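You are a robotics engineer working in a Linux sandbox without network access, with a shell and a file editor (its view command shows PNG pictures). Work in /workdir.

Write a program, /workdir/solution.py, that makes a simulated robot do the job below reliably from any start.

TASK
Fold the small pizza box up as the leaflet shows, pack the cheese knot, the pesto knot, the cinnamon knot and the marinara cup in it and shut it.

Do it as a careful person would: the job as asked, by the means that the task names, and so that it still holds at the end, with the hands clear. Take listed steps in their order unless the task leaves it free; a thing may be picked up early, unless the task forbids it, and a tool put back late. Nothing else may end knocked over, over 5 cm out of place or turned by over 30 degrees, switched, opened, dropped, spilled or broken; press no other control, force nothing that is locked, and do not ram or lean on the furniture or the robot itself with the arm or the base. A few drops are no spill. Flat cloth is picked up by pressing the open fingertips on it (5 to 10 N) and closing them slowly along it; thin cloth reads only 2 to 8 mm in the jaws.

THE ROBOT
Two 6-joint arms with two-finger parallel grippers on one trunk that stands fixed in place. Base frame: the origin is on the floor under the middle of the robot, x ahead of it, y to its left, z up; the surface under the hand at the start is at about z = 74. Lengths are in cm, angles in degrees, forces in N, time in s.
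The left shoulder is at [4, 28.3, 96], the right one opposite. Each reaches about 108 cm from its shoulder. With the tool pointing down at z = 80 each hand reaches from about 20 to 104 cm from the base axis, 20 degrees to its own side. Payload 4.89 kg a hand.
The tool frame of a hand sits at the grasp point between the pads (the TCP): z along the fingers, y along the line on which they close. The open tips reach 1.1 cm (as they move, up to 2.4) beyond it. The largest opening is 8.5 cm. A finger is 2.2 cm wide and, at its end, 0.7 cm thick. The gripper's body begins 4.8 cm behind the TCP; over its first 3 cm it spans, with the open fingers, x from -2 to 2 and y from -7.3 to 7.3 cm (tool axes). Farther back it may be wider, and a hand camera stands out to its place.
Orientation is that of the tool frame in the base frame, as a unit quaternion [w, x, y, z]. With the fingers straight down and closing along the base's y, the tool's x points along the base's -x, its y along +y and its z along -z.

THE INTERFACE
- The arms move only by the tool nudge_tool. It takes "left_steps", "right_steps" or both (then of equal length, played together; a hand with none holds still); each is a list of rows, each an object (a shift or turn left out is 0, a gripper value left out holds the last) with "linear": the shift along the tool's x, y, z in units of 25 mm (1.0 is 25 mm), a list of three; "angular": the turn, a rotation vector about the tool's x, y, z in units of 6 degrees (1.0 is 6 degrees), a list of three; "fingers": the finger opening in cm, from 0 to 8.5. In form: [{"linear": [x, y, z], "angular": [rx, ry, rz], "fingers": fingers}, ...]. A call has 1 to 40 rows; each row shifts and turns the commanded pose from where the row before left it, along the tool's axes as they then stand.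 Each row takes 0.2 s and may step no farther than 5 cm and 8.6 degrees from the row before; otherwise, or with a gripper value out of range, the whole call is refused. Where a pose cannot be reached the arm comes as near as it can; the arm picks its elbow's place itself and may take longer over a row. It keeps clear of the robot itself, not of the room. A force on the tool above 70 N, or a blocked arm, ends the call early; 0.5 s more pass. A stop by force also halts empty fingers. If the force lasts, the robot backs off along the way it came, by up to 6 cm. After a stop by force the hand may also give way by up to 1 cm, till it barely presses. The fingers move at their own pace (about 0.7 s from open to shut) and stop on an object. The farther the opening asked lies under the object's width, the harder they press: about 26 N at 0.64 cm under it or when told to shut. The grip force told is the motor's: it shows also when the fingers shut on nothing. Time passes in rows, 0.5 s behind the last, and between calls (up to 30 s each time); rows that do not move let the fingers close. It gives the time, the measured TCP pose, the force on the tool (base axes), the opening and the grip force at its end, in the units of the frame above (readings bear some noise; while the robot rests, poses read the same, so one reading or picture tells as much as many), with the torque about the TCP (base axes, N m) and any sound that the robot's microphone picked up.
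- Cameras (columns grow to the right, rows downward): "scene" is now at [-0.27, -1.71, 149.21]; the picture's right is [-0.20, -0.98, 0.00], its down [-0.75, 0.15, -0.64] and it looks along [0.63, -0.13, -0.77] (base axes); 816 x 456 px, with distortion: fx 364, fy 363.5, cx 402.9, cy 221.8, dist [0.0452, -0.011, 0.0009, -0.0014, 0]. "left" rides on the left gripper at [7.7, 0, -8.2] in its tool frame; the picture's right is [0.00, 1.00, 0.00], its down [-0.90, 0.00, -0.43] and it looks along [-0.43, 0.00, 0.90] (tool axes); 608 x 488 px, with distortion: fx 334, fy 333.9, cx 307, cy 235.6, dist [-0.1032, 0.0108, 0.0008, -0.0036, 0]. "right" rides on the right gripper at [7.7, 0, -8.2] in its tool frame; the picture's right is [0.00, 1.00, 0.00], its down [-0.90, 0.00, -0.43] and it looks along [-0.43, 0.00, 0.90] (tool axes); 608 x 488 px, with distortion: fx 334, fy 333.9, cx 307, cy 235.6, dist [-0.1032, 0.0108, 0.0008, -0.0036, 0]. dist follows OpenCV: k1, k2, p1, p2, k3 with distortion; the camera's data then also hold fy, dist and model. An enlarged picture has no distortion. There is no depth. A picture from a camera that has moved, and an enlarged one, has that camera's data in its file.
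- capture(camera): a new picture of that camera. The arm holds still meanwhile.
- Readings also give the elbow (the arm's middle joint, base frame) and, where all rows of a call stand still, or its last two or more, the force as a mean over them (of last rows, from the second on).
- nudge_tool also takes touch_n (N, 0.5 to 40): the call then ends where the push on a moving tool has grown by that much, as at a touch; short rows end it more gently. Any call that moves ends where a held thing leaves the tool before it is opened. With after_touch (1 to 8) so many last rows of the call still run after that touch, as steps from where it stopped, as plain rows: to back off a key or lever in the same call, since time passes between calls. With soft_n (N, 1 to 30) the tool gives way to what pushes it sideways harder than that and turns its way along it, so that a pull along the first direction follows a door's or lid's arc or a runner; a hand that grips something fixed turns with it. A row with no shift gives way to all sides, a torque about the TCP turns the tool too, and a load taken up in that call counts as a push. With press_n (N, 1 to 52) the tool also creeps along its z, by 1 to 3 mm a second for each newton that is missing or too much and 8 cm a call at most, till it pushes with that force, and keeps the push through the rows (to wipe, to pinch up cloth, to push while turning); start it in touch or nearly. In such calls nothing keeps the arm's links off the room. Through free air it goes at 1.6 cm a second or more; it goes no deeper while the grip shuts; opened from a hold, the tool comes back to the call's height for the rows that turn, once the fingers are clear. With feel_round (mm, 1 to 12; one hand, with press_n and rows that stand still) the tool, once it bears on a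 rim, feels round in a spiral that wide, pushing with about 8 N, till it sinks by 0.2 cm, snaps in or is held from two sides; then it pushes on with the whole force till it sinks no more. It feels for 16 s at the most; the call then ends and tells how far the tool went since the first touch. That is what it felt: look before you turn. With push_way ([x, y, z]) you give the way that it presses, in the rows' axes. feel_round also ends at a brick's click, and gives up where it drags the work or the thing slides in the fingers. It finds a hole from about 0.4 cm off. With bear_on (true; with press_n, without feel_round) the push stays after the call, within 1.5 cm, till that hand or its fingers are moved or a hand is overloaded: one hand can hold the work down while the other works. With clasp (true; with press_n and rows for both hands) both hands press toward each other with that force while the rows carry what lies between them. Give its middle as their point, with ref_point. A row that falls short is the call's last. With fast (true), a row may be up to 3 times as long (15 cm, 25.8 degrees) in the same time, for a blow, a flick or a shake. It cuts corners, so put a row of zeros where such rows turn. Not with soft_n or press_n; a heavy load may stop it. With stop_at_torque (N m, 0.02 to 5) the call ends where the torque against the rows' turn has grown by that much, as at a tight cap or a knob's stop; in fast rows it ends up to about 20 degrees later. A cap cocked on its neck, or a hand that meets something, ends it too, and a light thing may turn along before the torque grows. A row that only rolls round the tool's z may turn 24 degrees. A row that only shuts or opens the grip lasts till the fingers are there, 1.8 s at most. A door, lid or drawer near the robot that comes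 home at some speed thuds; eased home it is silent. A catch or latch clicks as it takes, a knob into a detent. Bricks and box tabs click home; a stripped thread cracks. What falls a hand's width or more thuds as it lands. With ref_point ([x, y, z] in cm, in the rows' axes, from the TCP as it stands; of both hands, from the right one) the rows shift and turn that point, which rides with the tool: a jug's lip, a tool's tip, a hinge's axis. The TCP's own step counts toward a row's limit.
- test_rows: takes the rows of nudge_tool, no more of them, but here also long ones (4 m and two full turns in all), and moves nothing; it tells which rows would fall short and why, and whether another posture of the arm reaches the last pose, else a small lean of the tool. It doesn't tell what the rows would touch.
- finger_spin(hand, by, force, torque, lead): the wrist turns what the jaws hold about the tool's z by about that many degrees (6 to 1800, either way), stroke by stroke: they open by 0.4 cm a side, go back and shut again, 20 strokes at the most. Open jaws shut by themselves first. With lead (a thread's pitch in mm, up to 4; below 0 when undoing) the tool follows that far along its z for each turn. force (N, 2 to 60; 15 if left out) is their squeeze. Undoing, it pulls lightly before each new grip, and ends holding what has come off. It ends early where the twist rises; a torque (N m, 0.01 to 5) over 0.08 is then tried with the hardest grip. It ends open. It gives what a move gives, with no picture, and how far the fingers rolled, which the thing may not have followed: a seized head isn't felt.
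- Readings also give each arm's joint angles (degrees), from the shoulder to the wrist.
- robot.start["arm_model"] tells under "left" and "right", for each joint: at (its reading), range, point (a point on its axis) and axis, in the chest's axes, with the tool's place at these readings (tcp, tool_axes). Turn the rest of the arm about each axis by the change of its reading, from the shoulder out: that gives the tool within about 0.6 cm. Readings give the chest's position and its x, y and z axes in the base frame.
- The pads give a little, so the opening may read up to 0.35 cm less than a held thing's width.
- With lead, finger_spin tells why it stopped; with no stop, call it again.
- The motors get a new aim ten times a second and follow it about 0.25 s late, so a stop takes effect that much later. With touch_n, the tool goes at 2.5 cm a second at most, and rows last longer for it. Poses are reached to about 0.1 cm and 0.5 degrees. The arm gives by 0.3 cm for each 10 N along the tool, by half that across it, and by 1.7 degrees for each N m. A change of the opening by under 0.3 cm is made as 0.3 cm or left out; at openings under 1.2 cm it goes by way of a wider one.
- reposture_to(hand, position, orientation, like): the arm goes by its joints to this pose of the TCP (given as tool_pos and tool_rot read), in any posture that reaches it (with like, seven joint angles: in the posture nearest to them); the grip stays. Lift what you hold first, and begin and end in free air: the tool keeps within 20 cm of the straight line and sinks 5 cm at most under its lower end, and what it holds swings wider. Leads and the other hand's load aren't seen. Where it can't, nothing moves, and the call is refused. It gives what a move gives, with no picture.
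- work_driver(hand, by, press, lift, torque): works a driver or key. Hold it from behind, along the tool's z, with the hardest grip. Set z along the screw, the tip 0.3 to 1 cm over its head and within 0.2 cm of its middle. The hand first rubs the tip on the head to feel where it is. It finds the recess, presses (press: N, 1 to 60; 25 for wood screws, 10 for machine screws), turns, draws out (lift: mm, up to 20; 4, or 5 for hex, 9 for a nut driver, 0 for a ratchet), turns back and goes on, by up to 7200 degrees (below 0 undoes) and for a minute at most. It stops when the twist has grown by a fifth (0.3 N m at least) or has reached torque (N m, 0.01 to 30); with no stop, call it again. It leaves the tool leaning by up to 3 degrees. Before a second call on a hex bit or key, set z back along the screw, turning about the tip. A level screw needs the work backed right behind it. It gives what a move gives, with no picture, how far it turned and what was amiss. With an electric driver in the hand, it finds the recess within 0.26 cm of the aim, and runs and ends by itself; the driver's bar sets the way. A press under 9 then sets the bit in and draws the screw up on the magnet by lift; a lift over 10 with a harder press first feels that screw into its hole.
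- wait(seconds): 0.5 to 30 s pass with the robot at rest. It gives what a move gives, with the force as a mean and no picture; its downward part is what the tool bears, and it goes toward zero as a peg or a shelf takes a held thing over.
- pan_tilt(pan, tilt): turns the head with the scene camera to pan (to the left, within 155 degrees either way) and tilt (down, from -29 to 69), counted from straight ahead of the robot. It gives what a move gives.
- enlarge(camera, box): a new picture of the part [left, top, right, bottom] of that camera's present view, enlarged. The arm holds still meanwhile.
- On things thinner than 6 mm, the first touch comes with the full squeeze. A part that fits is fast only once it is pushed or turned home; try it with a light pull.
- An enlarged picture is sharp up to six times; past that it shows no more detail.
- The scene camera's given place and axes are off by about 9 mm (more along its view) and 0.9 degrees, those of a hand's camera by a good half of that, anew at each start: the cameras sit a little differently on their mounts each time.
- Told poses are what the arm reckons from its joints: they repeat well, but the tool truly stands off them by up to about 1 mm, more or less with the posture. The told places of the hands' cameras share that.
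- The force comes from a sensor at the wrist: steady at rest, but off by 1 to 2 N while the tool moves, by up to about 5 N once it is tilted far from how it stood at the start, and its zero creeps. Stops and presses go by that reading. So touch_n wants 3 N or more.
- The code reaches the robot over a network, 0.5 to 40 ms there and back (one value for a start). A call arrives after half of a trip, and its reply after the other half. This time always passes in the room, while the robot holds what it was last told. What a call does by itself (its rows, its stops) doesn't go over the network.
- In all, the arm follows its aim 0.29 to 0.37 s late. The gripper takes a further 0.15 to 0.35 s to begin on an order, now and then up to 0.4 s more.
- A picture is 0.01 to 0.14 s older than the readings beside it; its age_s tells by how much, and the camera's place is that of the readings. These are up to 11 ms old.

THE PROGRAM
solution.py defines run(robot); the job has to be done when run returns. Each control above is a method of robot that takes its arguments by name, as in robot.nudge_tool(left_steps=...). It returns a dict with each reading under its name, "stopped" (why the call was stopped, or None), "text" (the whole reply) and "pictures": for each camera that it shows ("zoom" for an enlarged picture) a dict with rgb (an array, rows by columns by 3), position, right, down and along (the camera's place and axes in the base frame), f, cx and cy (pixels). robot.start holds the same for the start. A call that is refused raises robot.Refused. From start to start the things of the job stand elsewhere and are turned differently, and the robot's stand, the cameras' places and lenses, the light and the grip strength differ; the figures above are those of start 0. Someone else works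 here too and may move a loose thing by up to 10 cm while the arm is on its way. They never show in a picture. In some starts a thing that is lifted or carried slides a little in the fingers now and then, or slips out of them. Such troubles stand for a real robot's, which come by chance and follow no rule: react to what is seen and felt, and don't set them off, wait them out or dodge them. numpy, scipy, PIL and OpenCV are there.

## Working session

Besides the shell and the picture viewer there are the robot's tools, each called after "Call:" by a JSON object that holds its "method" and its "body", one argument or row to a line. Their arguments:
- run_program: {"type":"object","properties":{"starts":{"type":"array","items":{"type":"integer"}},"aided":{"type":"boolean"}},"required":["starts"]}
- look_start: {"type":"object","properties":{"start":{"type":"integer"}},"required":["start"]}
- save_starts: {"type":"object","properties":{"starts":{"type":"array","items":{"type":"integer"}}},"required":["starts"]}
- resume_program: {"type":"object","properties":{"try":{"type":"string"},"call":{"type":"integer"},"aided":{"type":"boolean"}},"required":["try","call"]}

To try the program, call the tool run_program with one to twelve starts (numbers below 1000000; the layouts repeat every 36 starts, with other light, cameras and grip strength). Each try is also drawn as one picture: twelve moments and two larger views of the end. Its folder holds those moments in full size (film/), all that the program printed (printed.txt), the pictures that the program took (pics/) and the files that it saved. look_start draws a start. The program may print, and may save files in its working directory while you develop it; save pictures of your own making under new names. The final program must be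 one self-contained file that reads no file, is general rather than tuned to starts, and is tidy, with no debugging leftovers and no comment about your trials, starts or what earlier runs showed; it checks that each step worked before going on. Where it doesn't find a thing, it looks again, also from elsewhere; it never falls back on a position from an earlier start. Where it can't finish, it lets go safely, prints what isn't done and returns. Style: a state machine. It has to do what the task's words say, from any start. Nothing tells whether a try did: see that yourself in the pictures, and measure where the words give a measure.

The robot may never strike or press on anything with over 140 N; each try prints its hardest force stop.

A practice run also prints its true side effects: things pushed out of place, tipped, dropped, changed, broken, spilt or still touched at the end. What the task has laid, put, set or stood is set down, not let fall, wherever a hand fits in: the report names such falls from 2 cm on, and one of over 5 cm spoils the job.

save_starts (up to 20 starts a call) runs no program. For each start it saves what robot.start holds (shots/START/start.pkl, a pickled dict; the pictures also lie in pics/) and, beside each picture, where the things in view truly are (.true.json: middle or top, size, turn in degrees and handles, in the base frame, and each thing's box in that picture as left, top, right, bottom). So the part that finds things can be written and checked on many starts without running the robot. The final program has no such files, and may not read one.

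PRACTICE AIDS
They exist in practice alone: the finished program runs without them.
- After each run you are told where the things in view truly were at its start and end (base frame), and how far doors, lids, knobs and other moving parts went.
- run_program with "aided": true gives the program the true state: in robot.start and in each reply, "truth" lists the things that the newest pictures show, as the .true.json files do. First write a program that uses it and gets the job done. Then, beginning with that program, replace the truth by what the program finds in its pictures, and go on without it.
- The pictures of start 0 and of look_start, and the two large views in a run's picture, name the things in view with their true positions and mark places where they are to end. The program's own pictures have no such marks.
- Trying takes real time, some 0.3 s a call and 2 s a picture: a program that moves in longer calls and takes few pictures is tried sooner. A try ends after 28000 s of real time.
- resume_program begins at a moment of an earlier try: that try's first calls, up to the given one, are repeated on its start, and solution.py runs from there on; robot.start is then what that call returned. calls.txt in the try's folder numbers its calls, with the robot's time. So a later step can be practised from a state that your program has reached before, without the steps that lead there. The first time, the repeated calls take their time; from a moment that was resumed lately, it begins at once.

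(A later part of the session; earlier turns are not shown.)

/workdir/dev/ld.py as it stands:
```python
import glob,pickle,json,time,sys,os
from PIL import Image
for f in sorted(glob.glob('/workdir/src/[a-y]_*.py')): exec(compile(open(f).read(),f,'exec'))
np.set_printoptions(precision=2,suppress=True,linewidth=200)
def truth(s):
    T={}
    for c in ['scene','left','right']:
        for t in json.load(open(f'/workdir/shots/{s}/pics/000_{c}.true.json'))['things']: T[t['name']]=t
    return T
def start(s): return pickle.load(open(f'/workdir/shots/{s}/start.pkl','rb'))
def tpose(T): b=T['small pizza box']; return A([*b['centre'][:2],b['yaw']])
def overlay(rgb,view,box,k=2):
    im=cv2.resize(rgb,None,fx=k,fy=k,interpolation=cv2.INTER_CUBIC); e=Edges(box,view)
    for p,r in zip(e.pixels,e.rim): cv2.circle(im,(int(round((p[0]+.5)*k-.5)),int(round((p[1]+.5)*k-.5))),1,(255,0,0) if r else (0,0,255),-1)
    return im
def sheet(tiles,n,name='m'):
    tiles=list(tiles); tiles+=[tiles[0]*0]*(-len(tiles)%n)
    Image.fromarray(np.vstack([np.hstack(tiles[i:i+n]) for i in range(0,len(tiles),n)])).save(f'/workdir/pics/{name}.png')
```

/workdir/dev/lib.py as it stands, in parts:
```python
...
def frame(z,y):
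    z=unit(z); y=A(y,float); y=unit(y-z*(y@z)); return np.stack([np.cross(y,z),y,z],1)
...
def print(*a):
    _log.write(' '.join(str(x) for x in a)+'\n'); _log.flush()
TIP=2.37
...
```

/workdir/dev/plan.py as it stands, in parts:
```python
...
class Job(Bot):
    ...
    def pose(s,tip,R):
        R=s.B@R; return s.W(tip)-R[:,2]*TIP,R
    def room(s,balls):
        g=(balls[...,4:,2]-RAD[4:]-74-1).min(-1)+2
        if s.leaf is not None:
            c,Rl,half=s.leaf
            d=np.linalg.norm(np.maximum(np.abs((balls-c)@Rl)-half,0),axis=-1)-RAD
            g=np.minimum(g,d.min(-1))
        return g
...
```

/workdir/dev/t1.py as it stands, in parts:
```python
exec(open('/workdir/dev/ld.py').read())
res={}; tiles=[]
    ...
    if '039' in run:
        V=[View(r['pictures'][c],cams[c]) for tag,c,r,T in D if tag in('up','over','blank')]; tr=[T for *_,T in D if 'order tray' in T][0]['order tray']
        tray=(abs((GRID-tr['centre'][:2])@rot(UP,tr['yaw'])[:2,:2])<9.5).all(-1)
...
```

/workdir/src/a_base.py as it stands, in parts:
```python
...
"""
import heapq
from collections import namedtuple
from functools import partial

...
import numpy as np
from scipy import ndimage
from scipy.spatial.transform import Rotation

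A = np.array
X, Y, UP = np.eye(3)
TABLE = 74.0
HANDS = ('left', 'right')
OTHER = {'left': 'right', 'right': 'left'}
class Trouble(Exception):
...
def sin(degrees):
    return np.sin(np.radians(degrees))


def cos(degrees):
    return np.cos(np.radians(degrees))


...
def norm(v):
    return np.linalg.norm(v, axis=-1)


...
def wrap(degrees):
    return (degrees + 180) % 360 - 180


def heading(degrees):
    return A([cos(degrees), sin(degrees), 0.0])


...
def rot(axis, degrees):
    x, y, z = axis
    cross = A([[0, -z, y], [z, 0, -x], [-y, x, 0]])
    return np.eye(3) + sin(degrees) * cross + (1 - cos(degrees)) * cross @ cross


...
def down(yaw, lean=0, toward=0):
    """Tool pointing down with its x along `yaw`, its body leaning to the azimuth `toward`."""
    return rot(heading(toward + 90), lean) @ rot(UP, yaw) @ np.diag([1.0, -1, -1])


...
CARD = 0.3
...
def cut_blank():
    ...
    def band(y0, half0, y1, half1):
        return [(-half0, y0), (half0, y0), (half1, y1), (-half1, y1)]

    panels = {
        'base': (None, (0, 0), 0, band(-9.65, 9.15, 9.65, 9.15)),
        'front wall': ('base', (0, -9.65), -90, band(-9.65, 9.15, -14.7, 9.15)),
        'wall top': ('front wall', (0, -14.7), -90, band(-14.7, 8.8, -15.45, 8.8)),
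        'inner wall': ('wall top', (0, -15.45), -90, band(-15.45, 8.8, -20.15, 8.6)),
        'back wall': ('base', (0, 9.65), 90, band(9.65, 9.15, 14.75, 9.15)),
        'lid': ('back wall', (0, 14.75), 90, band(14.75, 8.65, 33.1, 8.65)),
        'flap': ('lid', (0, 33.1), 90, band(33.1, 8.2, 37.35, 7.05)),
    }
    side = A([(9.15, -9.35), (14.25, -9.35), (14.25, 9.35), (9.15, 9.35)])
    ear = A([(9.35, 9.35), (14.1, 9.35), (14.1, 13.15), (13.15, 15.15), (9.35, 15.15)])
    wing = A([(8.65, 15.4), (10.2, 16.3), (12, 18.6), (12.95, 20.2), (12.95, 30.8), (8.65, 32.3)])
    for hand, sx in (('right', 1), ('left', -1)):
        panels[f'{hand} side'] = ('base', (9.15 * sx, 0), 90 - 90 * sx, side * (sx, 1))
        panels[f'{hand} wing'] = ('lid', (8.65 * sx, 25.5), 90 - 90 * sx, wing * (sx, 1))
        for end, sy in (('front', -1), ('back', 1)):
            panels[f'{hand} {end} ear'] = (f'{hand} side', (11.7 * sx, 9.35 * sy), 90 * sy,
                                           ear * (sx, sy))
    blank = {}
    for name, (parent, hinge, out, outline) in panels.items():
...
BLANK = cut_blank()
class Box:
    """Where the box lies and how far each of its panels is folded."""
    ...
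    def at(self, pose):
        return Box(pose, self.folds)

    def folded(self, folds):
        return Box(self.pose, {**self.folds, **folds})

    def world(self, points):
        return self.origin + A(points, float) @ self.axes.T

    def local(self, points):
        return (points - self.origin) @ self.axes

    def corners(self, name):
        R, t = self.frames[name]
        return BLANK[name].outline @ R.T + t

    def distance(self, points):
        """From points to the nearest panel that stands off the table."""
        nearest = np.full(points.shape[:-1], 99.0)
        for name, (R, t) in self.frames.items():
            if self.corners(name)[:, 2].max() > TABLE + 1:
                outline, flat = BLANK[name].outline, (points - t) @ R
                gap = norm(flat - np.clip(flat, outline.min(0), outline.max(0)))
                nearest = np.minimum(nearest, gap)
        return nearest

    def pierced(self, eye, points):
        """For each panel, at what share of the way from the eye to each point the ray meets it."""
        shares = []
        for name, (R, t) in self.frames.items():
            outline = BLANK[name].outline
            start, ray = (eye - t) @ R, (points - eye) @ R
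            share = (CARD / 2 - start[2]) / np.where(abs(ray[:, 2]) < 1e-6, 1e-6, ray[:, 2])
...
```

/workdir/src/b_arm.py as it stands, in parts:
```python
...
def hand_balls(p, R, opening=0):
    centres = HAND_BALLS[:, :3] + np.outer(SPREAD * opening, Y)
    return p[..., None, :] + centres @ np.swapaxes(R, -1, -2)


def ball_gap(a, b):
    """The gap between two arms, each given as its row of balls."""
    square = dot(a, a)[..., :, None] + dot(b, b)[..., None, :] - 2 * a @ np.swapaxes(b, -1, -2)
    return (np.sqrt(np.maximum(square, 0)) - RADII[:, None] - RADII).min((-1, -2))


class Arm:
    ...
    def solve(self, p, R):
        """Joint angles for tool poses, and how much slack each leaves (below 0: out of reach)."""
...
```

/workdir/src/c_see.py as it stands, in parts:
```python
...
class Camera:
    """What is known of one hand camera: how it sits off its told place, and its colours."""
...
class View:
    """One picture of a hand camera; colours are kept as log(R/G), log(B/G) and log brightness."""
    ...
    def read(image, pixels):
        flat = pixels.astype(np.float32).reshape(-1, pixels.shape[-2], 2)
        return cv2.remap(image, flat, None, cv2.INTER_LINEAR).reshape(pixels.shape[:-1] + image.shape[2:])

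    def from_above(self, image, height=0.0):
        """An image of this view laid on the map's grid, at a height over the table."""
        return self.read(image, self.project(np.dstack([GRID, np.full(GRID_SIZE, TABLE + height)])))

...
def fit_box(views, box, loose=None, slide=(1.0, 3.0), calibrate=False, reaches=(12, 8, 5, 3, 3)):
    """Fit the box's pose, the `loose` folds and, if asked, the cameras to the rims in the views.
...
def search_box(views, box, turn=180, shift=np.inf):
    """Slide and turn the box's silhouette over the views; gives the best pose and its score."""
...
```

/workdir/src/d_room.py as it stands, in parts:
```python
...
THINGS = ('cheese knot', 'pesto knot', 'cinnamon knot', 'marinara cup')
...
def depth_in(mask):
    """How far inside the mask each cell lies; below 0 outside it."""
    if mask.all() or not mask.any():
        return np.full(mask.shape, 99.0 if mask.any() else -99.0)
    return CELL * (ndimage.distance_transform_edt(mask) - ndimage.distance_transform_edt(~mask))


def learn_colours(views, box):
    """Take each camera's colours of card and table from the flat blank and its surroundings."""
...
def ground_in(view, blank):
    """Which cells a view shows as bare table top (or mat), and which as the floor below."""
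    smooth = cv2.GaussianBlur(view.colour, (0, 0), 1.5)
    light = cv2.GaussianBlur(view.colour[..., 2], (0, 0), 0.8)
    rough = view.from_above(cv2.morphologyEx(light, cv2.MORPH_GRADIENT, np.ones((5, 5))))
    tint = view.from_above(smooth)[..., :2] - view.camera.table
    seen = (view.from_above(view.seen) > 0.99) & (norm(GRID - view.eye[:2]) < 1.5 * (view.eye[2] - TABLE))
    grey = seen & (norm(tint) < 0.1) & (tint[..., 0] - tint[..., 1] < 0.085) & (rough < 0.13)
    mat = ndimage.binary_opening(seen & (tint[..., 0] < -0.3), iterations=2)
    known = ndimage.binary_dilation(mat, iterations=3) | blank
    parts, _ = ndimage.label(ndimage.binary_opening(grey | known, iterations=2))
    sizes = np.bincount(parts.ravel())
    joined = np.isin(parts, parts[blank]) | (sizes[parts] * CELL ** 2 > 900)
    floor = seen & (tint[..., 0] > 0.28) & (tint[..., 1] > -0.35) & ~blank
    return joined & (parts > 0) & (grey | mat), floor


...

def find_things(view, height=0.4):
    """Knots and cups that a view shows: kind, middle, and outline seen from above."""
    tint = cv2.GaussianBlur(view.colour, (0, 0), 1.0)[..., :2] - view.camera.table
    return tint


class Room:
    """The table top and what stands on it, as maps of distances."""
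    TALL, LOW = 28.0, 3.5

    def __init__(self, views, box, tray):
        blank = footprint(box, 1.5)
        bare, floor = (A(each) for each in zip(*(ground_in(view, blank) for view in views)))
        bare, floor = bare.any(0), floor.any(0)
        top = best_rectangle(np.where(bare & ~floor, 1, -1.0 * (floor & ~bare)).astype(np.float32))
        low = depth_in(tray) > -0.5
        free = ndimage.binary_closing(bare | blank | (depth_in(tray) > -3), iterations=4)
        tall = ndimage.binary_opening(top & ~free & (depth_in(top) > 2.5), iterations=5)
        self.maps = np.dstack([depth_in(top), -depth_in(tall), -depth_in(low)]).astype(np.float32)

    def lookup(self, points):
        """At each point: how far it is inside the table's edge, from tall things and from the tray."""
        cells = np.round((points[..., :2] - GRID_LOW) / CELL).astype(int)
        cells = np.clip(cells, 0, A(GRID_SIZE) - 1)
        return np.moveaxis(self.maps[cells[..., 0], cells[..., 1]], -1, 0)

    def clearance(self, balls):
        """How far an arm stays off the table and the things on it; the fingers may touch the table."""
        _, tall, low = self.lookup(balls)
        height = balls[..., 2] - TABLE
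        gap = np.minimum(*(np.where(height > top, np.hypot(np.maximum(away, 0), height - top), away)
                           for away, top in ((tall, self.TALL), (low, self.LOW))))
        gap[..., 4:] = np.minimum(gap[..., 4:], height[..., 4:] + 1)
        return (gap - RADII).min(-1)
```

View /workdir/pics/m.png

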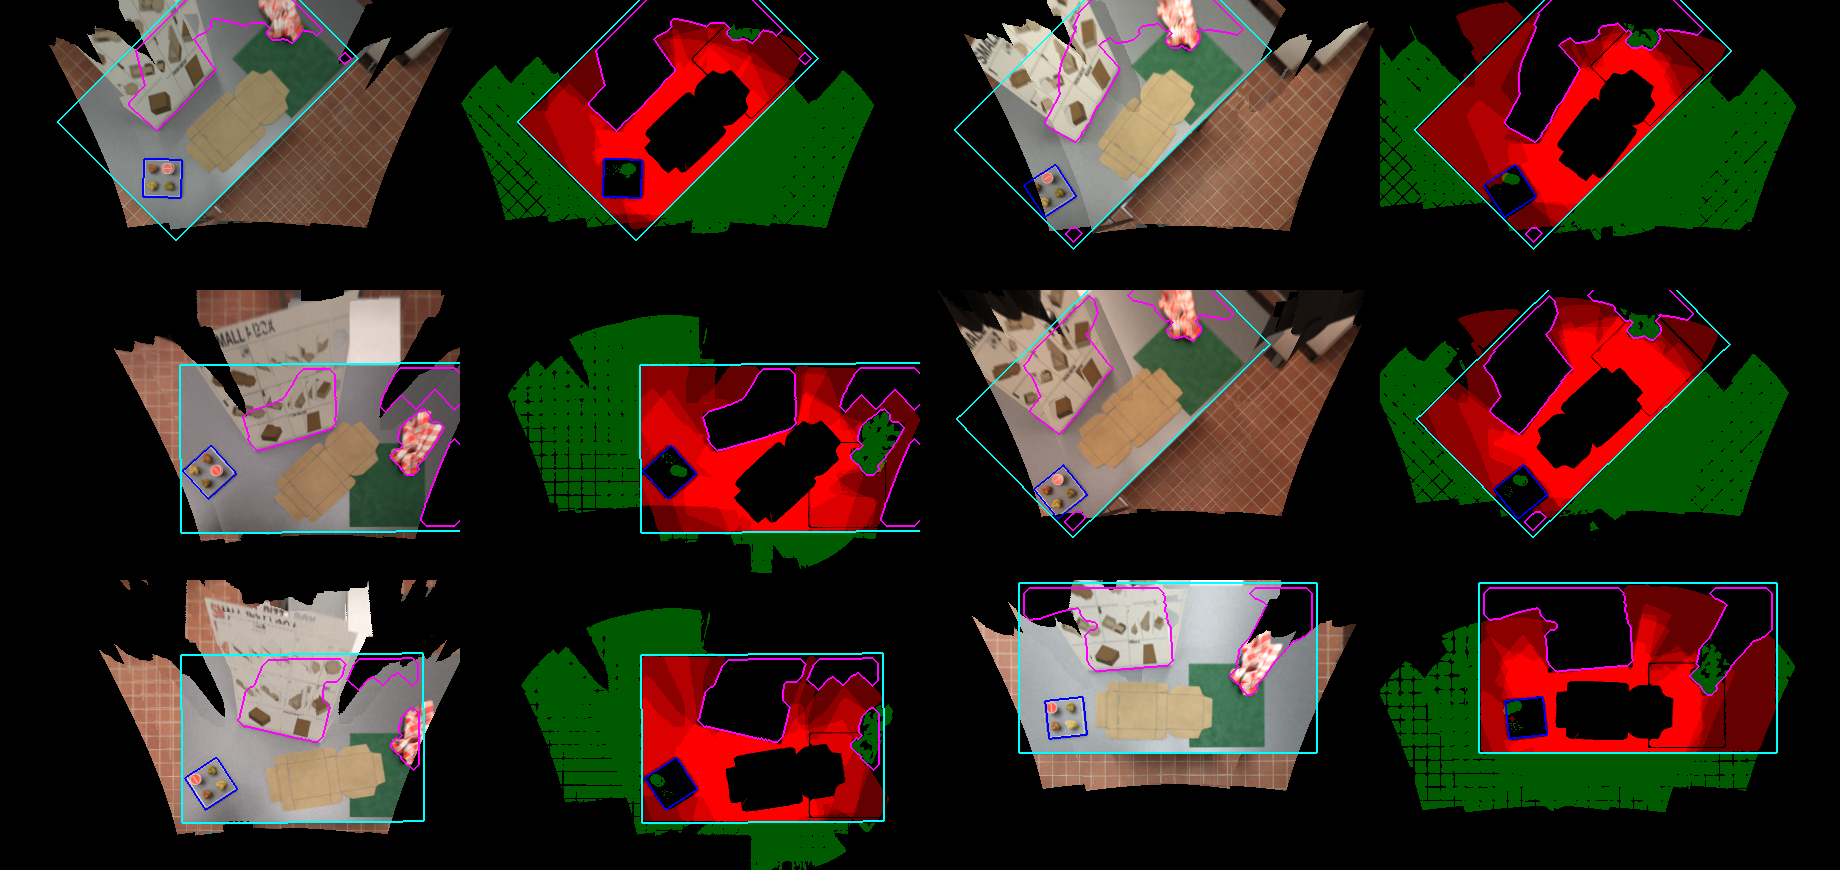

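```bash
cd /workdir; grep -h "left the tool" runs/039_start0/calls.txt runs/039_start*/log.txt | head -2 | cut -c1-300; grep -h -A0 "click" runs/0[23]*/log.txt | head -3 | cut -c1-300; python3 - <<'E'
import pickle
D=pickle.load(open('/workdir/runs/039_start0/data.pkl','rb')); print(D[0][2].keys())
E
head -c 1500 runs/039_start0/calls.txt; echo; grep -n "" runs/037_start13/log.txt | grep '##' | sed -E 's/ +/ /g; s/box \[[^|]*\|//' | cut -c1-170 | head -40
```

```text
[57] t=102.9  right p=[51.3   4.42 77.04] err=[ 0.    0.02 -0.01] 0.2deg F=[-0.1 -0.1  0.2] op=4.36 gf=1.5 STOP stopped in row 3 (right hand): the held thing left the tool; the comma
[45] t=85.3  right p=[ 76.63 -23.47  76.92] err=[ 0.06  0.09 -0.13] 0.3deg F=[ 0.1 -0.1  0.6] op=4.32 gf=1.3 STOP stopped in row 8 (right hand): the held thing left the tool; the comma
     ['heard: click, click']
--
     ['heard: click, click']
dict_keys(['stopped', 'taken', 'truth', 'pictures'])
1 1.7 s nudge_tool
2 1.7 s capture
3 1.7 s capture
4 4.2 s nudge_tool
5 4.2 s capture
6 4.2 s capture
7 7.7 s nudge_tool
8 10.5 s nudge_tool
9 11.6 s nudge_tool
10 11.6 s capture
11 17.1 s nudge_tool
12 18.2 s nudge_tool
13 18.2 s capture
14 25.8 s nudge_tool
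15 26.9 s nudge_tool
16 26.9 s capture
17 31.8 s nudge_tool
18 36.7 s nudge_tool
19 37.7 s nudge_tool
20 37.7 s capture
21 43.3 s nudge_tool
22 44.3 s nudge_tool
23 44.3 s capture
24 47.5 s nudge_tool
25 48.5 s nudge_tool
26 48.5 s capture
27 53.6 s nudge_tool
28 59.6 s nudge_tool
29 60.6 s nudge_tool
30 60.6 s capture
31 65.0 s nudge_tool
32 66.0 s nudge_tool
33 66.0 s capture
34 68.1 s nudge_tool
35 69.8 s nudge_tool
36 71.0 s nudge_tool
37 72.3 s nudge_tool
38 73.5 s nudge_tool
39 74.8 s nudge_tool
40 77.3 s nudge_tool
41 77.3 s capture
42 81.8 s nudge_tool
43 81.8 s capture
44 84.0 s nudge_tool
45 85.9 s nudge_tool
46 87.3 s nudge_tool
47 87.3 s capture
48 91.5 s nudge_tool
49 92.5 s nudge_tool
50 92.5 s capture
51 94.6 s nudge_tool
52 96.3 s nudge_tool
53 97.5 s nudge_tool
54 98.8 s nudge_tool
55 100.0 s nudge_tool
56 101.3 s nudge_tool
57 102.9 s nudge_tool
58 104.1 s nudge_tool
59 106.6 s nudge_tool
60 106.6 s capture
61 110.7 s nudge_tool
62 110.7 s capture
63 113.0 s nudge_tool
64 114.8 s nudge_tool
65 116.3 s nudge_tool
66 116.3 s capture
67 120.2 s nudge_tool
68 121.2 s nudge_tool
69 121.2 s capture
70 123.3 s nudge_tool
71 125.0 s nudge_tool
72 126.2 s nudge_tool
73 127.5 s nudge_tool
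74 128.8 s nudge_tool
75
4: ## holder tip [-0.09 -9.33 5.52] F [-1.11 -1.42 0.4 ]  BW=27, FW=90, IW=86, LBE=97, LS=90, RBE=93, RFE=90, RS=90, WT=93
6: ## holder tip [-0.1 -9.29 5.5 ] F [ 0.64 -2.91 10.3 ]  BW=27, FW=90, IW=86, LBE=97, LS=90, RBE=93, RFE=90, RS=90, WT=93
9: ## behind tip [ 0.02 35.52 0.63] F [0. 0. 0.]  FW=90, IW=86, LLW=91, LS=90, L=-3, LF=68, RFE=90, RLW=94, RS=90, WT=93
11: ## T32 tip [ 0.01 30.82 9.53] F [-0.15 0.62 -0.2 ]  FW=90, IW=86, LLW=91, LS=90, L=-1, LF=69, RFE=90, RLW=94, RS=90, WT=93
13: ## T60 tip [ 0.07 22.72 17.33] F [ 0.01 0.5 -0.3 ]  FW=90, IW=86, LLW=91, LS=90, L=3, LF=68, RFE=90, RLW=94, RS=90, WT=93
15: ## T90 tip [ 0.11 10.88 19.8 ] F [ 0.15 0.52 -0.6 ]  FW=90, IW=86, LLW=91, LS=90, L=7, LF=68, RFE=90, RLW=94, RS=90, WT=93
17: ## T128 tip [ 0.15 3.36 14.59] F [-0.03 1.42 0.1 ]  FW=90, IW=86, LLW=91, LS=90, L=37, LF=68, RFE=90, RLW=94, RS=90, WT=93
19: ## ready tip [ 0.07 -12.98 7.53] F [-0.5 -1.13 -1.2 ]  BW=91, FW=90, IW=86, LLW=91, L=36, LF=68, RFE=90, RLW=94, WT=93
21: ## T140 tip [ 0.07 3.01 11.92] F [-0.08 0.06 1. ]  BW=91, FW=90, IW=86, LBE=97, LLW=91, L=48, LF=68, RFE=90, RLW=94, WT=93
23: ## T150 tip [0.13 2.89 9.83] F [0.15 0.52 1.2 ]  BW=91, FW=90, IW=86, LLW=91, L=58, LF=68, RBE=93, RFE=90, RLW=94, WT=93
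25: ## T164 tip [0.15 2.31 8.55] F [0.72 2.23 3. ]  BW=91, FW=90, IW=86, LLW=91, L=66, LF=70, RBE=93, RFE=90, RLW=94, WT=93
27: ## tuck tip [ 0.14 -7.78 7.47] F [-1.18 -3.14 -0.7 ]  BW=91, FW=90, IW=86, LLW=91, L=65, LF=117, RBE=93, RFE=90, RLW=94, WT=93
29: ## tuck tip [ 0.12 -6.79 7.47] F [-0.25 -3.74 -0.8 ]  BW=91, FW=90, IW=86, LLW=91, L=66, LF=131, RBE=93, RFE=90, RLW=94, WT=93
31: ## tuck tip [ 0.09 -6.04 7.5 ] F [ -0.3 -10.3 -0.9]  BW=85, FW=90, IW=86, LLW=91, L=71, LF=134, RBE=92, RFE=90, RLW=94, WT=93
34: ## T172 tip [0.1 2.18 7.89] F [ 2.13 5.32 17.2 ]  BW=86, FW=90, IW=86, LLW=90, L=77, LF=129, RBE=89, RFE=90, RLW=93, WT=93
36: ## alone tip [0.2 1.93 7.13] F [0.48 0.13 0.8 ]  BW=87, LBE=89, LLW=90, LS=90, L=82, LF=92, RBE=89, RLW=93, RS=90, WT=93
38: ## home tip [0.13 1.82 5.5 ] F [ 3.23 -1.38 11.8 ]  BW=88, LBE=90, LLW=90, LS=90, L=94, LF=85, RBE=90, RLW=93, RS=90, WT=93
40: ## eased tip [0.24 2.14 8.27] F [ 0.17 -0.26 -0.5 ]  BW=88, LBE=90, LLW=90, LS=90, L=94, LF=85, RBE=90, RLW=93, RS=90, WT=93
42: ## free tip [ 0.3 2.15 25.02] F [ 0.3 -0.11 -0.9 ]  FW=90, IW=87, LS=90, L=94, LF=85, RFE=90, RLW=93, RS=90, WT=93
45: ## rest tip [38.66 24.27 31.64] F [-0.25 -0.32 0. ]  FW=90, IW=87, LLW=90, LS=90, L=94, LF=85, RFE=90, RS=90, WT=93
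46: ## rest tip [38.66 24.27 31.64] F [-0.25 -0.32 0. ]  FW=90, IW=87, LLW=90, LS=90, L=94, LF=85, RFE=90, RS=90, WT=93
```

```bash
cd /workdir/src; python3 - <<'E'
s=open('a_base.py').read()
s=s.replace("side = A([(9.15, -9.35), (14.25, -9.35), (14.25, 9.35), (9.15, 9.35)])","side = A([(9.15, -9.35), (14.25, -9.35), (14.25, 9.35), (9.15, 9.35)])")
s=s.replace("ear = A([(9.35, 9.35), (14.1, 9.35), (14.1, 13.15), (13.15, 15.15), (9.35, 15.15)])","ear = A([(9.35, 9.35), (14.05, 9.35), (14.05, 13.15), (13.1, 15.18), (9.35, 15.18)])")
s=s.replace("wing = A([(8.65, 15.4), (10.2, 16.3), (12, 18.6), (12.95, 20.2), (12.95, 30.8), (8.65, 32.3)])","wing = A([(8.65, 15.3), (10.3, 16.2), (12, 18.2), (13, 20.2), (13, 30.85), (8.65, 32.4)])")
s=s.replace("'back wall': ('base', (0, 9.65), 90, band(9.65, 9.15, 14.75, 9.15))","'back wall': ('base', (0, 9.65), 90, band(9.65, 9.0, 14.75, 9.0))")
s=s.replace("import heapq\nfrom collections import namedtuple\n","import re\nfrom collections import Counter, namedtuple\n").replace("from scipy import ndimage\n","from scipy import ndimage, sparse\nfrom scipy.sparse.csgraph import dijkstra\n")
s=s.replace("""    def distance(self, points):
        \"\"\"From points to the nearest panel that stands off the table.\"\"\"
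        nearest = np.full(points.shape[:-1], 99.0)
        for name, (R, t) in self.frames.items():
            if self.corners(name)[:, 2].max() > TABLE + 1:
                outline, flat = BLANK[name].outline, (points - t) @ R
                gap = norm(flat - np.clip(flat, outline.min(0), outline.max(0)))
                nearest = np.minimum(nearest, gap)
        return nearest
""","""    def distance(self, points):
        \"\"\"From points to the nearest panel that stands off the table.\"\"\"
        nearest = np.full(points.shape[:-1], 99.0)
        for name, (R, t) in self.frames.items():
            if self.corners(name)[:, 2].max() > TABLE + 1:
                outline, flat = BLANK[name].outline, (points - t) @ R
                gap = norm(flat - np.clip(flat, outline.min(0), outline.max(0))) - CARD / 2
                nearest = np.minimum(nearest, gap)
        return nearest

    def outline(self):
        \"\"\"Points along the edges of all panels, in the box frame.\"\"\"
        rings = [self.corners(name) for name in BLANK]
        return self.local(np.concatenate([ring + (np.roll(ring, 1, 0) - ring) * k / 4
                                          for ring in rings for k in range(4)]))
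""")
open('a_base.py','w').write(s)

s=open('d_room.py').read()
a=s.index("def find_things"); b=s.index("class Room")
s=s[:a]+'''def blobs(likeness, least, most):
    """The middles of the round patches of a map whose area lies between two bounds."""
    parts, count = ndimage.label(ndimage.binary_opening(ndimage.binary_fill_holes(likeness > 0.5)))
    found = []
    for number, window in enumerate(ndimage.find_objects(parts), 1):
        window = tuple(slice(max(0, each.start - 1), each.stop + 1) for each in window)
        part = parts[window] == number
        weight = np.maximum(likeness[window], ndimage.binary_erosion(part)) * ndimage.binary_dilation(part)
        if least < weight.sum() * CELL ** 2 < most:
            middle = (GRID[window] * weight[..., None]).sum((0, 1)) / weight.sum()
            if norm(GRID[window][part] - middle).max() < 3.4:
                found.append(middle)
    return found


def find_things(view):
    """The knots and cups that a view shows, as (middle, colour) and as middles."""
    colour = cv2.GaussianBlur(view.colour, (0, 0), 0.8) - np.r_[view.camera.table, 0].astype(np.float32)
    seen = ndimage.binary_erosion(view.from_above(view.seen, 2) > 0.99, iterations=5)
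    seen &= norm(GRID - view.eye[:2]) < view.eye[2] - TABLE
    low, high = view.from_above(colour, 1.7), view.from_above(colour, 3.05)
    dough = np.clip((-low[..., 1] - 0.42) / 0.12, 0, 1) * (low[..., 0] > -0.1)
    red = np.clip((high[..., 0] + high[..., 1] - 0.06) / 0.1, 0, 1) * (high[..., 0] > 0.1)

    def cell(middle):
        return tuple(np.round((middle - GRID_LOW) / CELL).astype(int))

    knots = [(middle, np.median(low[norm(GRID - middle) < 1.5], 0))
             for middle in blobs(dough, 8, 24) if seen[cell(middle)]]
    return knots, [middle for middle in blobs(red, 12, 30) if seen[cell(middle)]]


def name_things(knots, cups):
    """Tell apart three knots and a cup that stand together: the reddest, then the brightest."""
    for cup in cups:
        near = [knot for knot in knots if norm(knot[0] - cup) < 22]
        if len(near) == 3:
            near.sort(key=lambda knot: knot[1][0])
            pesto, cheese = sorted(near[:2], key=lambda knot: knot[1][2])
            return dict(zip(THINGS, (cheese[0], pesto[0], near[2][0], cup)))
    return None


def tray_under(things):
    """The map cells of the square tray on which the things stand two by two, and its turn."""
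    places = A(list(things.values()))
    offsets = (places - places.mean(0)) @ (1, 1j)
    yaw = np.degrees(np.angle((offsets ** 4).sum())) / 4 + 45
    return (abs((GRID - places.mean(0)) @ rot(UP, yaw)[:2, :2]) < 9.7).all(-1), yaw


'''+s[b:]
s=s.replace("return joined & (parts > 0) & (grey | mat), floor","return joined & (parts > 0) & (grey | mat), floor, seen")
s=s.replace('''"""Which cells a view shows as bare table top (or mat), and which as the floor below."""''','''"""Which cells a view shows as bare table top (or mat), as the floor below, and at all."""''')
s=s.replace("""        bare, floor = (A(each) for each in zip(*(ground_in(view, blank) for view in views)))
        bare, floor = bare.any(0), floor.any(0)
""","""        bare, floor, seen = np.any([ground_in(view, blank) for view in views], 0)
""").replace("top & ~free & (depth_in(top) > 2.5)","seen & ~free & (depth_in(top) > 2.5)")
open('d_room.py','w').write(s)
E
cat > e_plan.py <<'E'


# ---------------------------------------------------------------------------------- planning

SIDES = ('right side', 'left side')
EARS = ('right front ear', 'left front ear', 'right back ear', 'left back ear')
FRONT = ('front wall', 'wall top', 'inner wall')
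WINGS = ('right wing', 'left wing')
WALLED = dict.fromkeys(SIDES + EARS + FRONT, 90)
FOLDED = {**WALLED, **dict.fromkeys(WINGS, 92), 'flap': 68}
HOVER = 12.0
SLOTS = A([(3.4, 3.6), (-3.4, 3.6), (3.4, -3.2), (-3.4, -3.2)])

Stance = namedtuple('Stance', 'margin worker work hold')


def hovering(tip):
    return A([tip[0], tip[1], max(HOVER, tip[2] + 5)])


def width(name):
    """How far a panel reaches out from its crease."""
    panel = BLANK[name]
    return ((panel.outline - panel.hinge) @ heading(panel.out)).max()


def rate_poses(room, hand, p, R, opening=0):
    """The margin that each row of tool poses leaves an arm, and the arm's shape at each pose."""
    q, slack = ARMS[hand].solve(p, R)
    margin = np.where(abs(np.diff(q[..., 5])).max(-1, initial=0) > 180, -9, slack.min(-1))
    balls = np.zeros(p.shape[:-1] + (len(RADII), 3))
    reached = margin > 0
    if reached.any():
        balls[reached] = ARMS[hand].balls(q[reached], opening)
        margin[reached] = np.minimum(margin[reached], room.clearance(balls[reached]).min(-1))
    return margin, balls


class Ways:
    """Several ways for one hand to do its part, each a row of (fingertip, orientation)."""

    def __init__(self, ways, costs=None, opening=0):
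        self.ways, self.opening = ways, opening
        self.costs = np.zeros(len(ways)) if costs is None else A(costs)
        self.R = A([[R for _, R in way] for way in ways])
        self.p = A([[tip for tip, _ in way] for way in ways], float) - self.R[..., 2] * TIP

    def rate(self, room, hand, box):
        return rate_poses(room, hand, box.world(self.p), box.axes @ self.R, self.opening)


def holds(points, states, leans=(20, 30, 42)):
    """Ways to press a closed, leaning hand on one of the points, clear of the box in all states."""
    ways, costs = [], []
    for point in points:
        for lean in leans:
            for toward in range(0, 360, 30):
                for spin in (180, 0):
                    R = down(toward + spin, lean, toward)
                    tip = A(point, float) + UP * 1.1 * sin(lean)
                    ways.append([(tip, R), (hovering(tip), R)])
                    costs.append(0.03 * lean + 0.1 * norm(A(point) - points[0]))
    found = Ways(ways)
    balls = hand_balls(found.p[:, 0], found.R[:, 0])[:, 2:] + UP * TABLE
    gap = np.min([Box(folds=state).distance(balls) for state in states] + [balls[..., 2] - TABLE], 0)
    gap = (gap - HAND_BALLS[2:, 3]).min(1)
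    keep = np.flatnonzero(gap > 0.6)
    return Ways([ways[k] for k in keep], [costs[k] + max(0, 1.5 - gap[k]) for k in keep])


class Task:
    """A step for two hands: one works while the other holds the box down.

    `support` lists (x, y, depth): points that have to lie so far inside the table's edge.
    The last `alone` poses of the working hand come after the holding hand has left.
    """

    def __init__(self, name, state, work, hold, support, alone=0):
        self.name, self.state, self.work, self.hold = name, state, work, hold
        self.support, self.together = A(support, float), work.p.shape[1] - alone
        self.outline = Box(folds=state).outline()

    def margin(self, room, box):
        return self.stance(room, box).margin

    def stance(self, room, box):
        """The best choice of hands and ways with the box where it is."""
        best = Stance(-9, None, None, None)
        room_left = (room.lookup(box.world(self.support * (1, 1, 0)))[0] - self.support[:, 2]).min()
        room_left = min(room_left, room.lookup(box.world(self.outline))[1:].min() + 0.5, 3)
        top = -np.inf
        for hand in HANDS if room_left > 0 else ():
            work, working = self.work.rate(room, hand, box)
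            if work.max() <= 0:
                continue
            hold, holding = self.hold.rate(room, OTHER[hand], box)
            usable = np.flatnonzero(hold > 0)
            usable = usable[np.argsort((self.hold.costs - np.minimum(hold, 3))[usable])][:48]
            for way in np.flatnonzero(work > 0) if len(usable) else ():
                poses = working[way, :self.together]
                gap = np.minimum(ball_gap(poses[:, None], holding[usable, 0]).min(0),
                                 ball_gap(poses[0], holding[usable, 1])) - 1
                margin = np.minimum(np.minimum(hold[usable], gap), min(work[way], room_left))
                score = margin - 0.5 * self.hold.costs[usable] * (margin > 0)
                pick = (score + 10 * (margin > 0.5)).argmax()
                if score[pick] + 10 * (margin[pick] > 0.5) > top:
                    top = score[pick] + 10 * (margin[pick] > 0.5)
                    best = Stance(margin[pick], hand, self.work.ways[way], self.hold.ways[usable[pick]][0])
        return best


def flap_task(name, state, points):
    """Folding up a panel that lies flat on the table."""
    panel, reach = BLANK[name], width(name)
    out, hinge = heading(panel.out), panel.hinge * (1, 1, 0)
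    start = hinge + out * (reach + 2)
    tips = [hovering(start), start] + [hinge + out * (reach * cos(a) + 1.1) + UP * reach * sin(a)
                                       for a in (70, 125 if name == 'flap' else 150)]
    work = Ways([[(tip, down(panel.out + spin)) for tip in tips] for spin in (0, 180)])
    hold = holds(points, [{**state, name: fold} for fold in (90, 125 if name == 'flap' else 160)])
    return Task(name, state, work, hold, [(*start[:2], 2), (*points[0][:2], 4), (0, 3, 6)])


def ear_path(name, R, top=166):
    """A fingertip's sweep round an ear's upright crease."""
    sx, sy = np.sign(BLANK[name].hinge[:2])
    path = []
    for fold in np.r_[-50, np.linspace(-30, top, 19)]:
        along, behind = A([-sx * sin(fold), sy * cos(fold), 0]), A([sx * cos(fold), sy * sin(fold), 0])
        finger = CARD / 2 + 1.1 * abs(R[:, 0] @ behind) + 0.7 * abs(R[:, 1] @ behind)
        path.append(A([sx * 9.15, sy * 9.35, 2.2]) + 3.8 * along + behind * (finger + max(0, -fold) / 23))
    return path


def ear_task(name):
    ways = []
    for yaw in (0, 90, 180, 270):
        path = ear_path(name, down(yaw))
        ways.append([(tip, down(yaw)) for tip in [hovering(path[0])] + path[::6] + [hovering(path[8])]])
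    state, sy = dict.fromkeys(SIDES, 90), np.sign(BLANK[name].hinge[1])
    hold = holds([(0, -y * sy, CARD) for y in (1, 4)], [{**state, **dict.fromkeys(EARS, fold)} for fold in (0, 95)])
    return Task(name, state, Ways(ways), hold, [(0, 0, 7), (0, 6, 4), (0, -5, 4)])


def front_task():
    ways = []
    for yaw in (90, 270):
        for spin in (90, -90):
            first, then = down(yaw), down(yaw + spin)
            ways.append([((0, -22, HOVER), first), ((0, -22, 0), first), ((0, -10.5, 9), first),
                         ((0, -5.6, 5.7), first), ((0, -5.6, 5.7), then), ((0, -8.5, 2.6), then),
                         ((0, -9.5, 2), rot(X, -30) @ then), ((0, -9.2, HOVER), then)])
    state = dict.fromkeys(SIDES + EARS, 93)
    hold = holds([(0, 6, CARD), (0, 4, CARD), (0, 8, CARD)], [state])
    return Task('front', state, Ways(ways, opening=3), hold, [(0, -22, 2), (0, 6, 4), (0, -5, 6)], alone=2)


def lid_point(wall, lid, along=18.35):
    """A point on the lid's middle line, for folds of the back wall and of the lid."""
    return A([0, 9.65 + 5.1 * cos(wall) + along * cos(wall + lid),
              CARD / 2 + 5.1 * sin(wall) + along * sin(wall + lid)])


def lid_arc(swing):
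    """Where an upright fingertip stands behind the lid's edge to swing it up so far."""
    edge = lid_point(swing, 0)
    return edge + 1.25 * Y - UP * min(edge[2] - 0.5, np.interp(swing, [10, 45, 90], [3.5, 2.8, 3.8]))


def lid_push(swing):
    """Where the fingertip bears on the lid once the back wall stands and the lid swings on."""
    lean = np.interp(swing, [90, 130], [0, 20])
    R = down(90, lean, 90)
    touch = lid_point(90, swing - 90, np.interp(swing, [100, 150], [15.5, 9.5]))
    roll = np.clip((180 - lean - swing) / 4, -1, 1)
    return touch + CARD / 2 * A([0, sin(swing), -cos(swing)]) + 1.1 * R[:, 0] * roll, R


def flap_grip(swing, yaw):
    """Where the fingers hold the lid's flap while they lift the lid so far."""
    tilt = rot(X, 0.62 * swing)
    return lid_point(0.62 * swing, 0.38 * swing) + 1.8 * tilt[:, 2], tilt @ down(yaw)


BEHIND_LID = A([0, 36.2, 0.6])
BACK_PUSH = down(90, 35, 90)
TUCK = down(-90, 25, -90)
ON_TABLE = [(x, y, 0) for x in (-9, 9) for y in (-9.5, 9.5)]


def lift_task():
    ways = [[(hovering(tip), R), (tip, R), flap_grip(30, yaw), flap_grip(60, yaw)]
            for yaw in (0, 180) for tip, R in [flap_grip(0, yaw)]]
    hold = holds([(0, -1, CARD), (0, 2, CARD)], [FOLDED, {**FOLDED, 'back wall': 40, 'lid': 25}])
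    return Task('lift', FOLDED, Ways(ways, opening=4), hold, [(0, 0, 7), (0, 14, 2)])


def raise_task():
    way = [(tip, down(90)) for tip in (BEHIND_LID + 18 * UP, BEHIND_LID, lid_arc(45), lid_arc(90))]
    way += [(tip, BACK_PUSH) for tip in ((0, 13.9, 18), (0, 10.6, 4.5), (0, 24, 12), (0, 26, 22))]
    hold = holds([(0, -1, CARD), (0, -3, CARD)], [FOLDED, {**FOLDED, 'back wall': 60, 'lid': 40},
                                                 {**FOLDED, 'back wall': 90, 'lid': 10}])
    return Task('raise', FOLDED, Ways([way]), hold, [(0, 0, 7), (0, 9, 2)])


def shut_task():
    way = [(tip, down(90)) for tip in (BEHIND_LID + 22 * UP, BEHIND_LID, lid_arc(45), lid_arc(90))]
    way += [lid_push(swing) for swing in (128, 150, 180)]
    hold = Ways([[(A([0, -9.3, 6.0]), TUCK), (A([0, -16, 14.0]), TUCK)]])
    return Task('shut', {**FOLDED, 'back wall': 25, 'lid': 5}, Ways([way]), hold, ON_TABLE)


def make_tasks():
    """All steps of the folding in their order, as groups whose members may come in any order."""
    both = dict.fromkeys(SIDES, 90)
    sides = [flap_task(name, {}, [(-2 * sx, y, CARD) for y in (0, -3, 3)])
             for name, sx in zip(SIDES, (1, -1))]
    for task, sx in zip(sides, (1, -1)):
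        task.hold = holds([(-2 * sx, y, CARD) for y in (0, -3, 3)], [both, {**both, task.name: 160}])
    wings = [flap_task(name, WALLED, [(-2 * sx, y, CARD) for y in (25, 22)]) for name, sx in zip(WINGS, (1, -1))]
    for task, sx in zip(wings, (1, -1)):
        task.hold = holds([(-2 * sx, y, CARD) for y in (25, 22)], [FOLDED, {**FOLDED, task.name: 160}])
    flap = flap_task('flap', {**FOLDED, 'flap': 0}, [(0, y, CARD) for y in (22, 19, 25)])
    return [sides, [ear_task(name) for name in EARS], [front_task()], wings + [flap],
            [lift_task()], [raise_task()], [shut_task()]]


def carry_path(box, source, target):
    """Where a carried thing's underside goes: low over the table and just over the box's wall."""
    line = np.linspace(source, target, 2 + int(norm(target - source) / 2))
    heights = np.arange(4.0, 26, 0.5)
    rim = A([(2.6 * cos(a), 2.6 * sin(a), z) for a in range(0, 360, 45) for z in (0, 1.5, 3)])
    points = np.dstack(np.broadcast_arrays(line[:, :1], line[:, 1:], TABLE + heights))
    clear = box.distance(points[:, :, None] + rim).min(2) > 1.0
    clear &= box.distance(points + 10 * UP) > 6.5
    lowest = heights[np.where(clear.all(1), 0, np.minimum(len(heights) - clear[:, ::-1].argmin(1), len(heights) - 1))]
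    return np.c_[line, TABLE + ndimage.maximum_filter1d(lowest, 3)]


def plan_packing(room, box, place, slot, yaws, hands=HANDS):
    """The best hand and turns to take a thing at `place` and set it at `slot`."""
    target = box.world([*slot, 0])[:2]
    best = (-9, None, None, None)
    pairs = [(yaw, yaw + wrap(box.pose[2] + 45 + 90 * k - yaw)) for yaw in yaws for k in range(4)]
    pairs = [(first, then) for first, then in pairs if abs(then - first) <= 90]
    tips = A([[*place, TABLE + 10], [*place, TABLE + 1], [*(place + target) / 2, TABLE + 7],
              [*target, TABLE + 10], [*target, TABLE + 1]])
    R = A([[down(yaw) for yaw in (first, first, (first + then) / 2, then, then)] for first, then in pairs])
    for hand in hands:
        margin, balls = rate_poses(room, hand, np.broadcast_to(tips + 2 * UP, R.shape[:-1]), R)
        margin = rate_low(room, hand, tips, R, box)
    return best
E
python3 - <<'E'
s=open('/workdir/src/e_plan.py').read()
a=s.index("def plan_packing")
s=s[:a]+'''def plan_packing(room, box, place, slot, yaws):
    """Margin, hand and the two turns of the hand to take a thing at `place` and set it at `slot`."""
    target = box.world([*slot, 0])[:2]
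    pairs = A([(yaw, yaw + wrap(box.pose[2] + 45 + 90 * k - yaw)) for yaw in yaws for k in range(4)])
    pairs = pairs[abs(pairs[:, 1] - pairs[:, 0]) <= 90]
    p = A([[*place, TABLE + 13], [*place, TABLE + 7], [*(place + target) / 2, TABLE + 9],
           [*target, TABLE + 12], [*target, TABLE + 3]])
    R = A([[down(yaw) for yaw in (first, first, (first + then) / 2, then, then)] for first, then in pairs])
    best = (-9, None, None, None)
    for hand in HANDS:
        margin, balls = rate_poses(room, hand, np.broadcast_to(p, R.shape[:-1]), R, 6)
        if margin.max() > 0:
            margin = np.minimum(margin, (box.distance(balls[:, :4]) - RADII)[..., 4:].min((1, 2)))
            pick = (np.minimum(margin, 3) - abs(pairs[:, 1] - pairs[:, 0]) / 200).argmax()
            best = max(best, (min(margin[pick], 3), hand, *pairs[pick]), key=lambda each: each[0])
    return best


def packing_margin(things, yaws, room, box):
    """The margin that packing all the things leaves with the box where it is."""
    box = box.folded({**FOLDED, 'back wall': 30, 'lid': 12})
    margin = min(3, room.lookup(box.world(ON_TABLE))[0].min())
    for place, slot in things:
        if margin > 0:
            margin = min(margin, plan_packing(room, box, place, slot, yaws)[0])
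        if margin > 0 and carry_path(box, place, box.world([*slot, 0])[:2])[:, 2].max() > TABLE + 8:
            return -1
    return margin


class Moves:
    """The poses to which the box can be slid, with the cheapest way to each."""

    def __init__(self, room, box, turning):
        steps = [np.arange(-24, 25) * 3.0, np.arange(-33, 34) * 3.0, np.arange(36 if turning else 1) * 10.0]
        poses = box.pose + np.stack(np.meshgrid(*steps, indexing='ij'), -1)
        here = np.ravel_multi_index((24, 33, 0), poses.shape[:3])
        self.poses = poses.reshape(-1, 3)
        outline = box.outline()
        hull = outline[cv2.convexHull(outline[:, :2].astype(np.float32), returnPoints=False)[:, 0]]
        outline = np.concatenate([hull + (np.roll(hull, 1, 0) - hull) * k / 3 for k in range(3)])
        free = np.full(len(self.poses), -9.0)
        near = room.lookup(self.poses)[0] > 4
        near &= np.min([norm(self.poses[:, :2] - arm.base[:2]) for arm in ARMS.values()], 0) < 92
        near[here] = True
        for yaw in np.unique(self.poses[:, 2]):
            pick = np.flatnonzero(near & (self.poses[:, 2] == yaw))
            points = self.poses[pick, None] * (1, 1, 0) + np.r_[[(0, 5, 0)], outline] @ rot(UP, yaw).T
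            inside, tall, low = room.lookup(points)
            free[pick] = np.min([inside[:, 0] - 5, tall.min(1), low.min(1), points[..., 0].min(1) - 16], 0)
        usable = (free >= min(1.5, free[here] - 0.1)).reshape(poses.shape[:3])
        index = np.arange(usable.size).reshape(usable.shape)
        links = []
        for step in A(list(np.ndindex(3, 3, 3 if turning else 1))) - (1, 1, turning):
            both = usable & np.roll(usable, step, (0, 1, 2))
            ends = index[both], np.roll(index, step, (0, 1, 2))[both]
            links.append((*ends, norm(step * (3, 3, 2.5)) * (1 + np.maximum(0, 3 - free[ends[1]])) + 1e-3))
        starts, ends, costs = (np.concatenate(each) for each in zip(*links))
        self.costs, self.before = dijkstra(sparse.csr_matrix((costs, (starts, ends)), (usable.size,) * 2),
                                           indices=here, return_predecessors=True)
        self.coarse = (np.indices(usable.shape).sum(0) % 2 == 0) & (index % usable.shape[2] % 2 == 0)
        self.coarse = (self.coarse & (np.indices(usable.shape)[0] % 2 == 0)).ravel()

    def best(self, box, demands):
        """The way to the nearest pose that suits the first demand and as many next ones as may be."""
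        reachable = np.flatnonzero(np.isfinite(self.costs))
        reachable = reachable[np.argsort(self.costs[reachable])]
        for nodes in (reachable[self.coarse[reachable]], reachable[~self.coarse[reachable]]):
            margins = A([demands[0](box.at(self.poses[node])) for node in nodes])
            if (margins > 1.5).any():
                break
        if not (margins > 0.7).any():
            return None
        keep = margins >= min(1.5, margins.max())
        nodes, margins = nodes[keep][:150], margins[keep][:150]
        for demand in demands[1:]:
            more = np.minimum(margins, [demand(box.at(self.poses[node])) for node in nodes])
            if not (more > 1.2).any():
                break
            nodes, margins = nodes[more > 1.2], more[more > 1.2]
        path = [nodes[(self.costs[nodes] - 12 * margins).argmin()]]
        while self.before[path[-1]] >= 0:
            path.append(self.before[path[-1]])
        path = self.poses[path[::-1]]
        path[:, 2] = np.unwrap(path[:, 2], period=360)
        return path
'''
open('/workdir/src/e_plan.py','w').write(s)
E
cat > /workdir/dev/t2.py <<'E'
exec(open('/workdir/dev/ld.py').read())
t=time.time(); G=make_tasks(); print(time.time()-t,[(k.name,len(k.hold.ways)) for g in G for k in g])
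def survey(run):
    D=pickle.load(open(run,'rb')); cams={h:Camera() for h in HANDS}
    V=[View(r['pictures'][c],cams[c]) for tag,c,r,T in D if tag=='blank']
    b,sc=search_box(V[:1],Box()); learn_colours(V,b)
    b,sh,sd=fit_box(V,b,slide=(3,5),calibrate=True,reaches=(20,14,8,5,3,3))
    V=[View(r['pictures'][c],cams[c]) for tag,c,r,T in D if tag in('up','over','blank','tray')]; T=D[-1][3]; T0=[T for tag,*_,T in D if tag=='tray'][0]
    for v in V:
        k,c=find_things(v); n=name_things(k,c)
        if n: things=n; print('   ',np.ravel([n[x]-T0[x]['centre'][:2] for x in THINGS]),'%.0f'%norm(v.eye-T0['order tray']['centre']))
        else: print('   ',len(k),len(c))
    tray,yaw=tray_under(things); return Room(V,b,tray),b,things,yaw
if __name__=='__main__':
    for run in sorted(glob.glob('/workdir/runs/039_start*/data.pkl')):
        print(run); out=survey(run); pickle.dump((out[0].maps,out[1].pose,*out[2:]),open(run.replace('data','room'),'wb'))
E
python3 /workdir/dev/t2.py
```

```text
0.1898179054260254 [('right side', 147), ('left side', 147), ('right front ear', 96), ('left front ear', 96), ('right back ear', 96), ('left back ear', 96), ('front', 98), ('right wing', 103), ('left wing', 103), ('flap', 191), ('lift', 81), ('raise', 36), ('shut', 1)]
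/workdir/runs/039_start0/data.pkl
    3 3
    [ -0.08  -0.33   0.06  -0.27  -0.08  -0.36 -13.69  20.75] 61
    [ -0.01  -0.21   0.04  -0.09  -0.03  -0.21 -20.39  14.29] 59
    1 1
    0 0
    0 0
    0 3
    0 0
    0 0
    0 0
    [ 0.05 -0.07 -0.01  0.    0.01 -0.17  0.03 -0.15] 29
/workdir/runs/039_start12/data.pkl
    2 3
    1 9
    2 3
    0 5
    0 0
    0 2
    1 5
    0 0
    0 1
    0 0
    [ 0.01  0.03 -0.12  0.   -0.08 -0.07 -0.02 -0.14] 29
/workdir/runs/039_start2/data.pkl
    [ 0.12 -0.06  0.14  0.05  0.08  0.08 -7.5  21.81] 55
    [ 0.17  0.02  0.12 -0.03  0.16  0.    0.08  0.06] 70
    [ 0.05 -0.05  0.    0.02  0.04  0.04  0.03 -0.01] 56
    1 2
    0 1
    0 0
    0 5
    0 0
    0 0
    0 0
    [ 0.02  0.09  0.06  0.18  0.05  0.15 -7.89 21.05] 29
/workdir/runs/039_start29/data.pkl
    1 1
    [ 0.19  0.11  0.06  0.05  0.11 -0.15  0.08 -0.06] 65
    1 1
    0 2
    0 0
    0 0
    0 0
    0 0
    0 0
    0 0
    [-0.15  0.03 -0.28 -0.09 -0.23 -0.07 -0.23 -0.17] 30
/workdir/runs/039_start30/data.pkl
    2 10
    [ 0.19 -0.28  0.18 -0.34  0.26 -0.31 -7.95  8.53] 63
    2 3
    [ 0.2  -0.42  0.15 -0.49  0.27 -0.52  0.17 -0.4 ] 70
    0 0
    0 1
    0 3
    0 0
    0 0
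    0 0
    [ 0.07 -0.02  0.03 -0.11  0.15 -0.06  0.11 -0.09] 31
/workdir/runs/039_start4/data.pkl
    [ 0.   -0.    0.04  0.1  -0.01  0.01  0.08  0.03] 63
    [-0.16  0.15 -0.09  0.25 -0.09  0.21 -0.11  0.29] 68
    [-0.16 -0.   -0.07  0.08 -0.12 -0.01 -0.13  0.33] 69
    1 14
    0 0
    0 5
    0 0
    0 2
    2 6
    [-0.01  0.37  0.04  0.42  0.11  0.41 -0.01  0.39] 31
```

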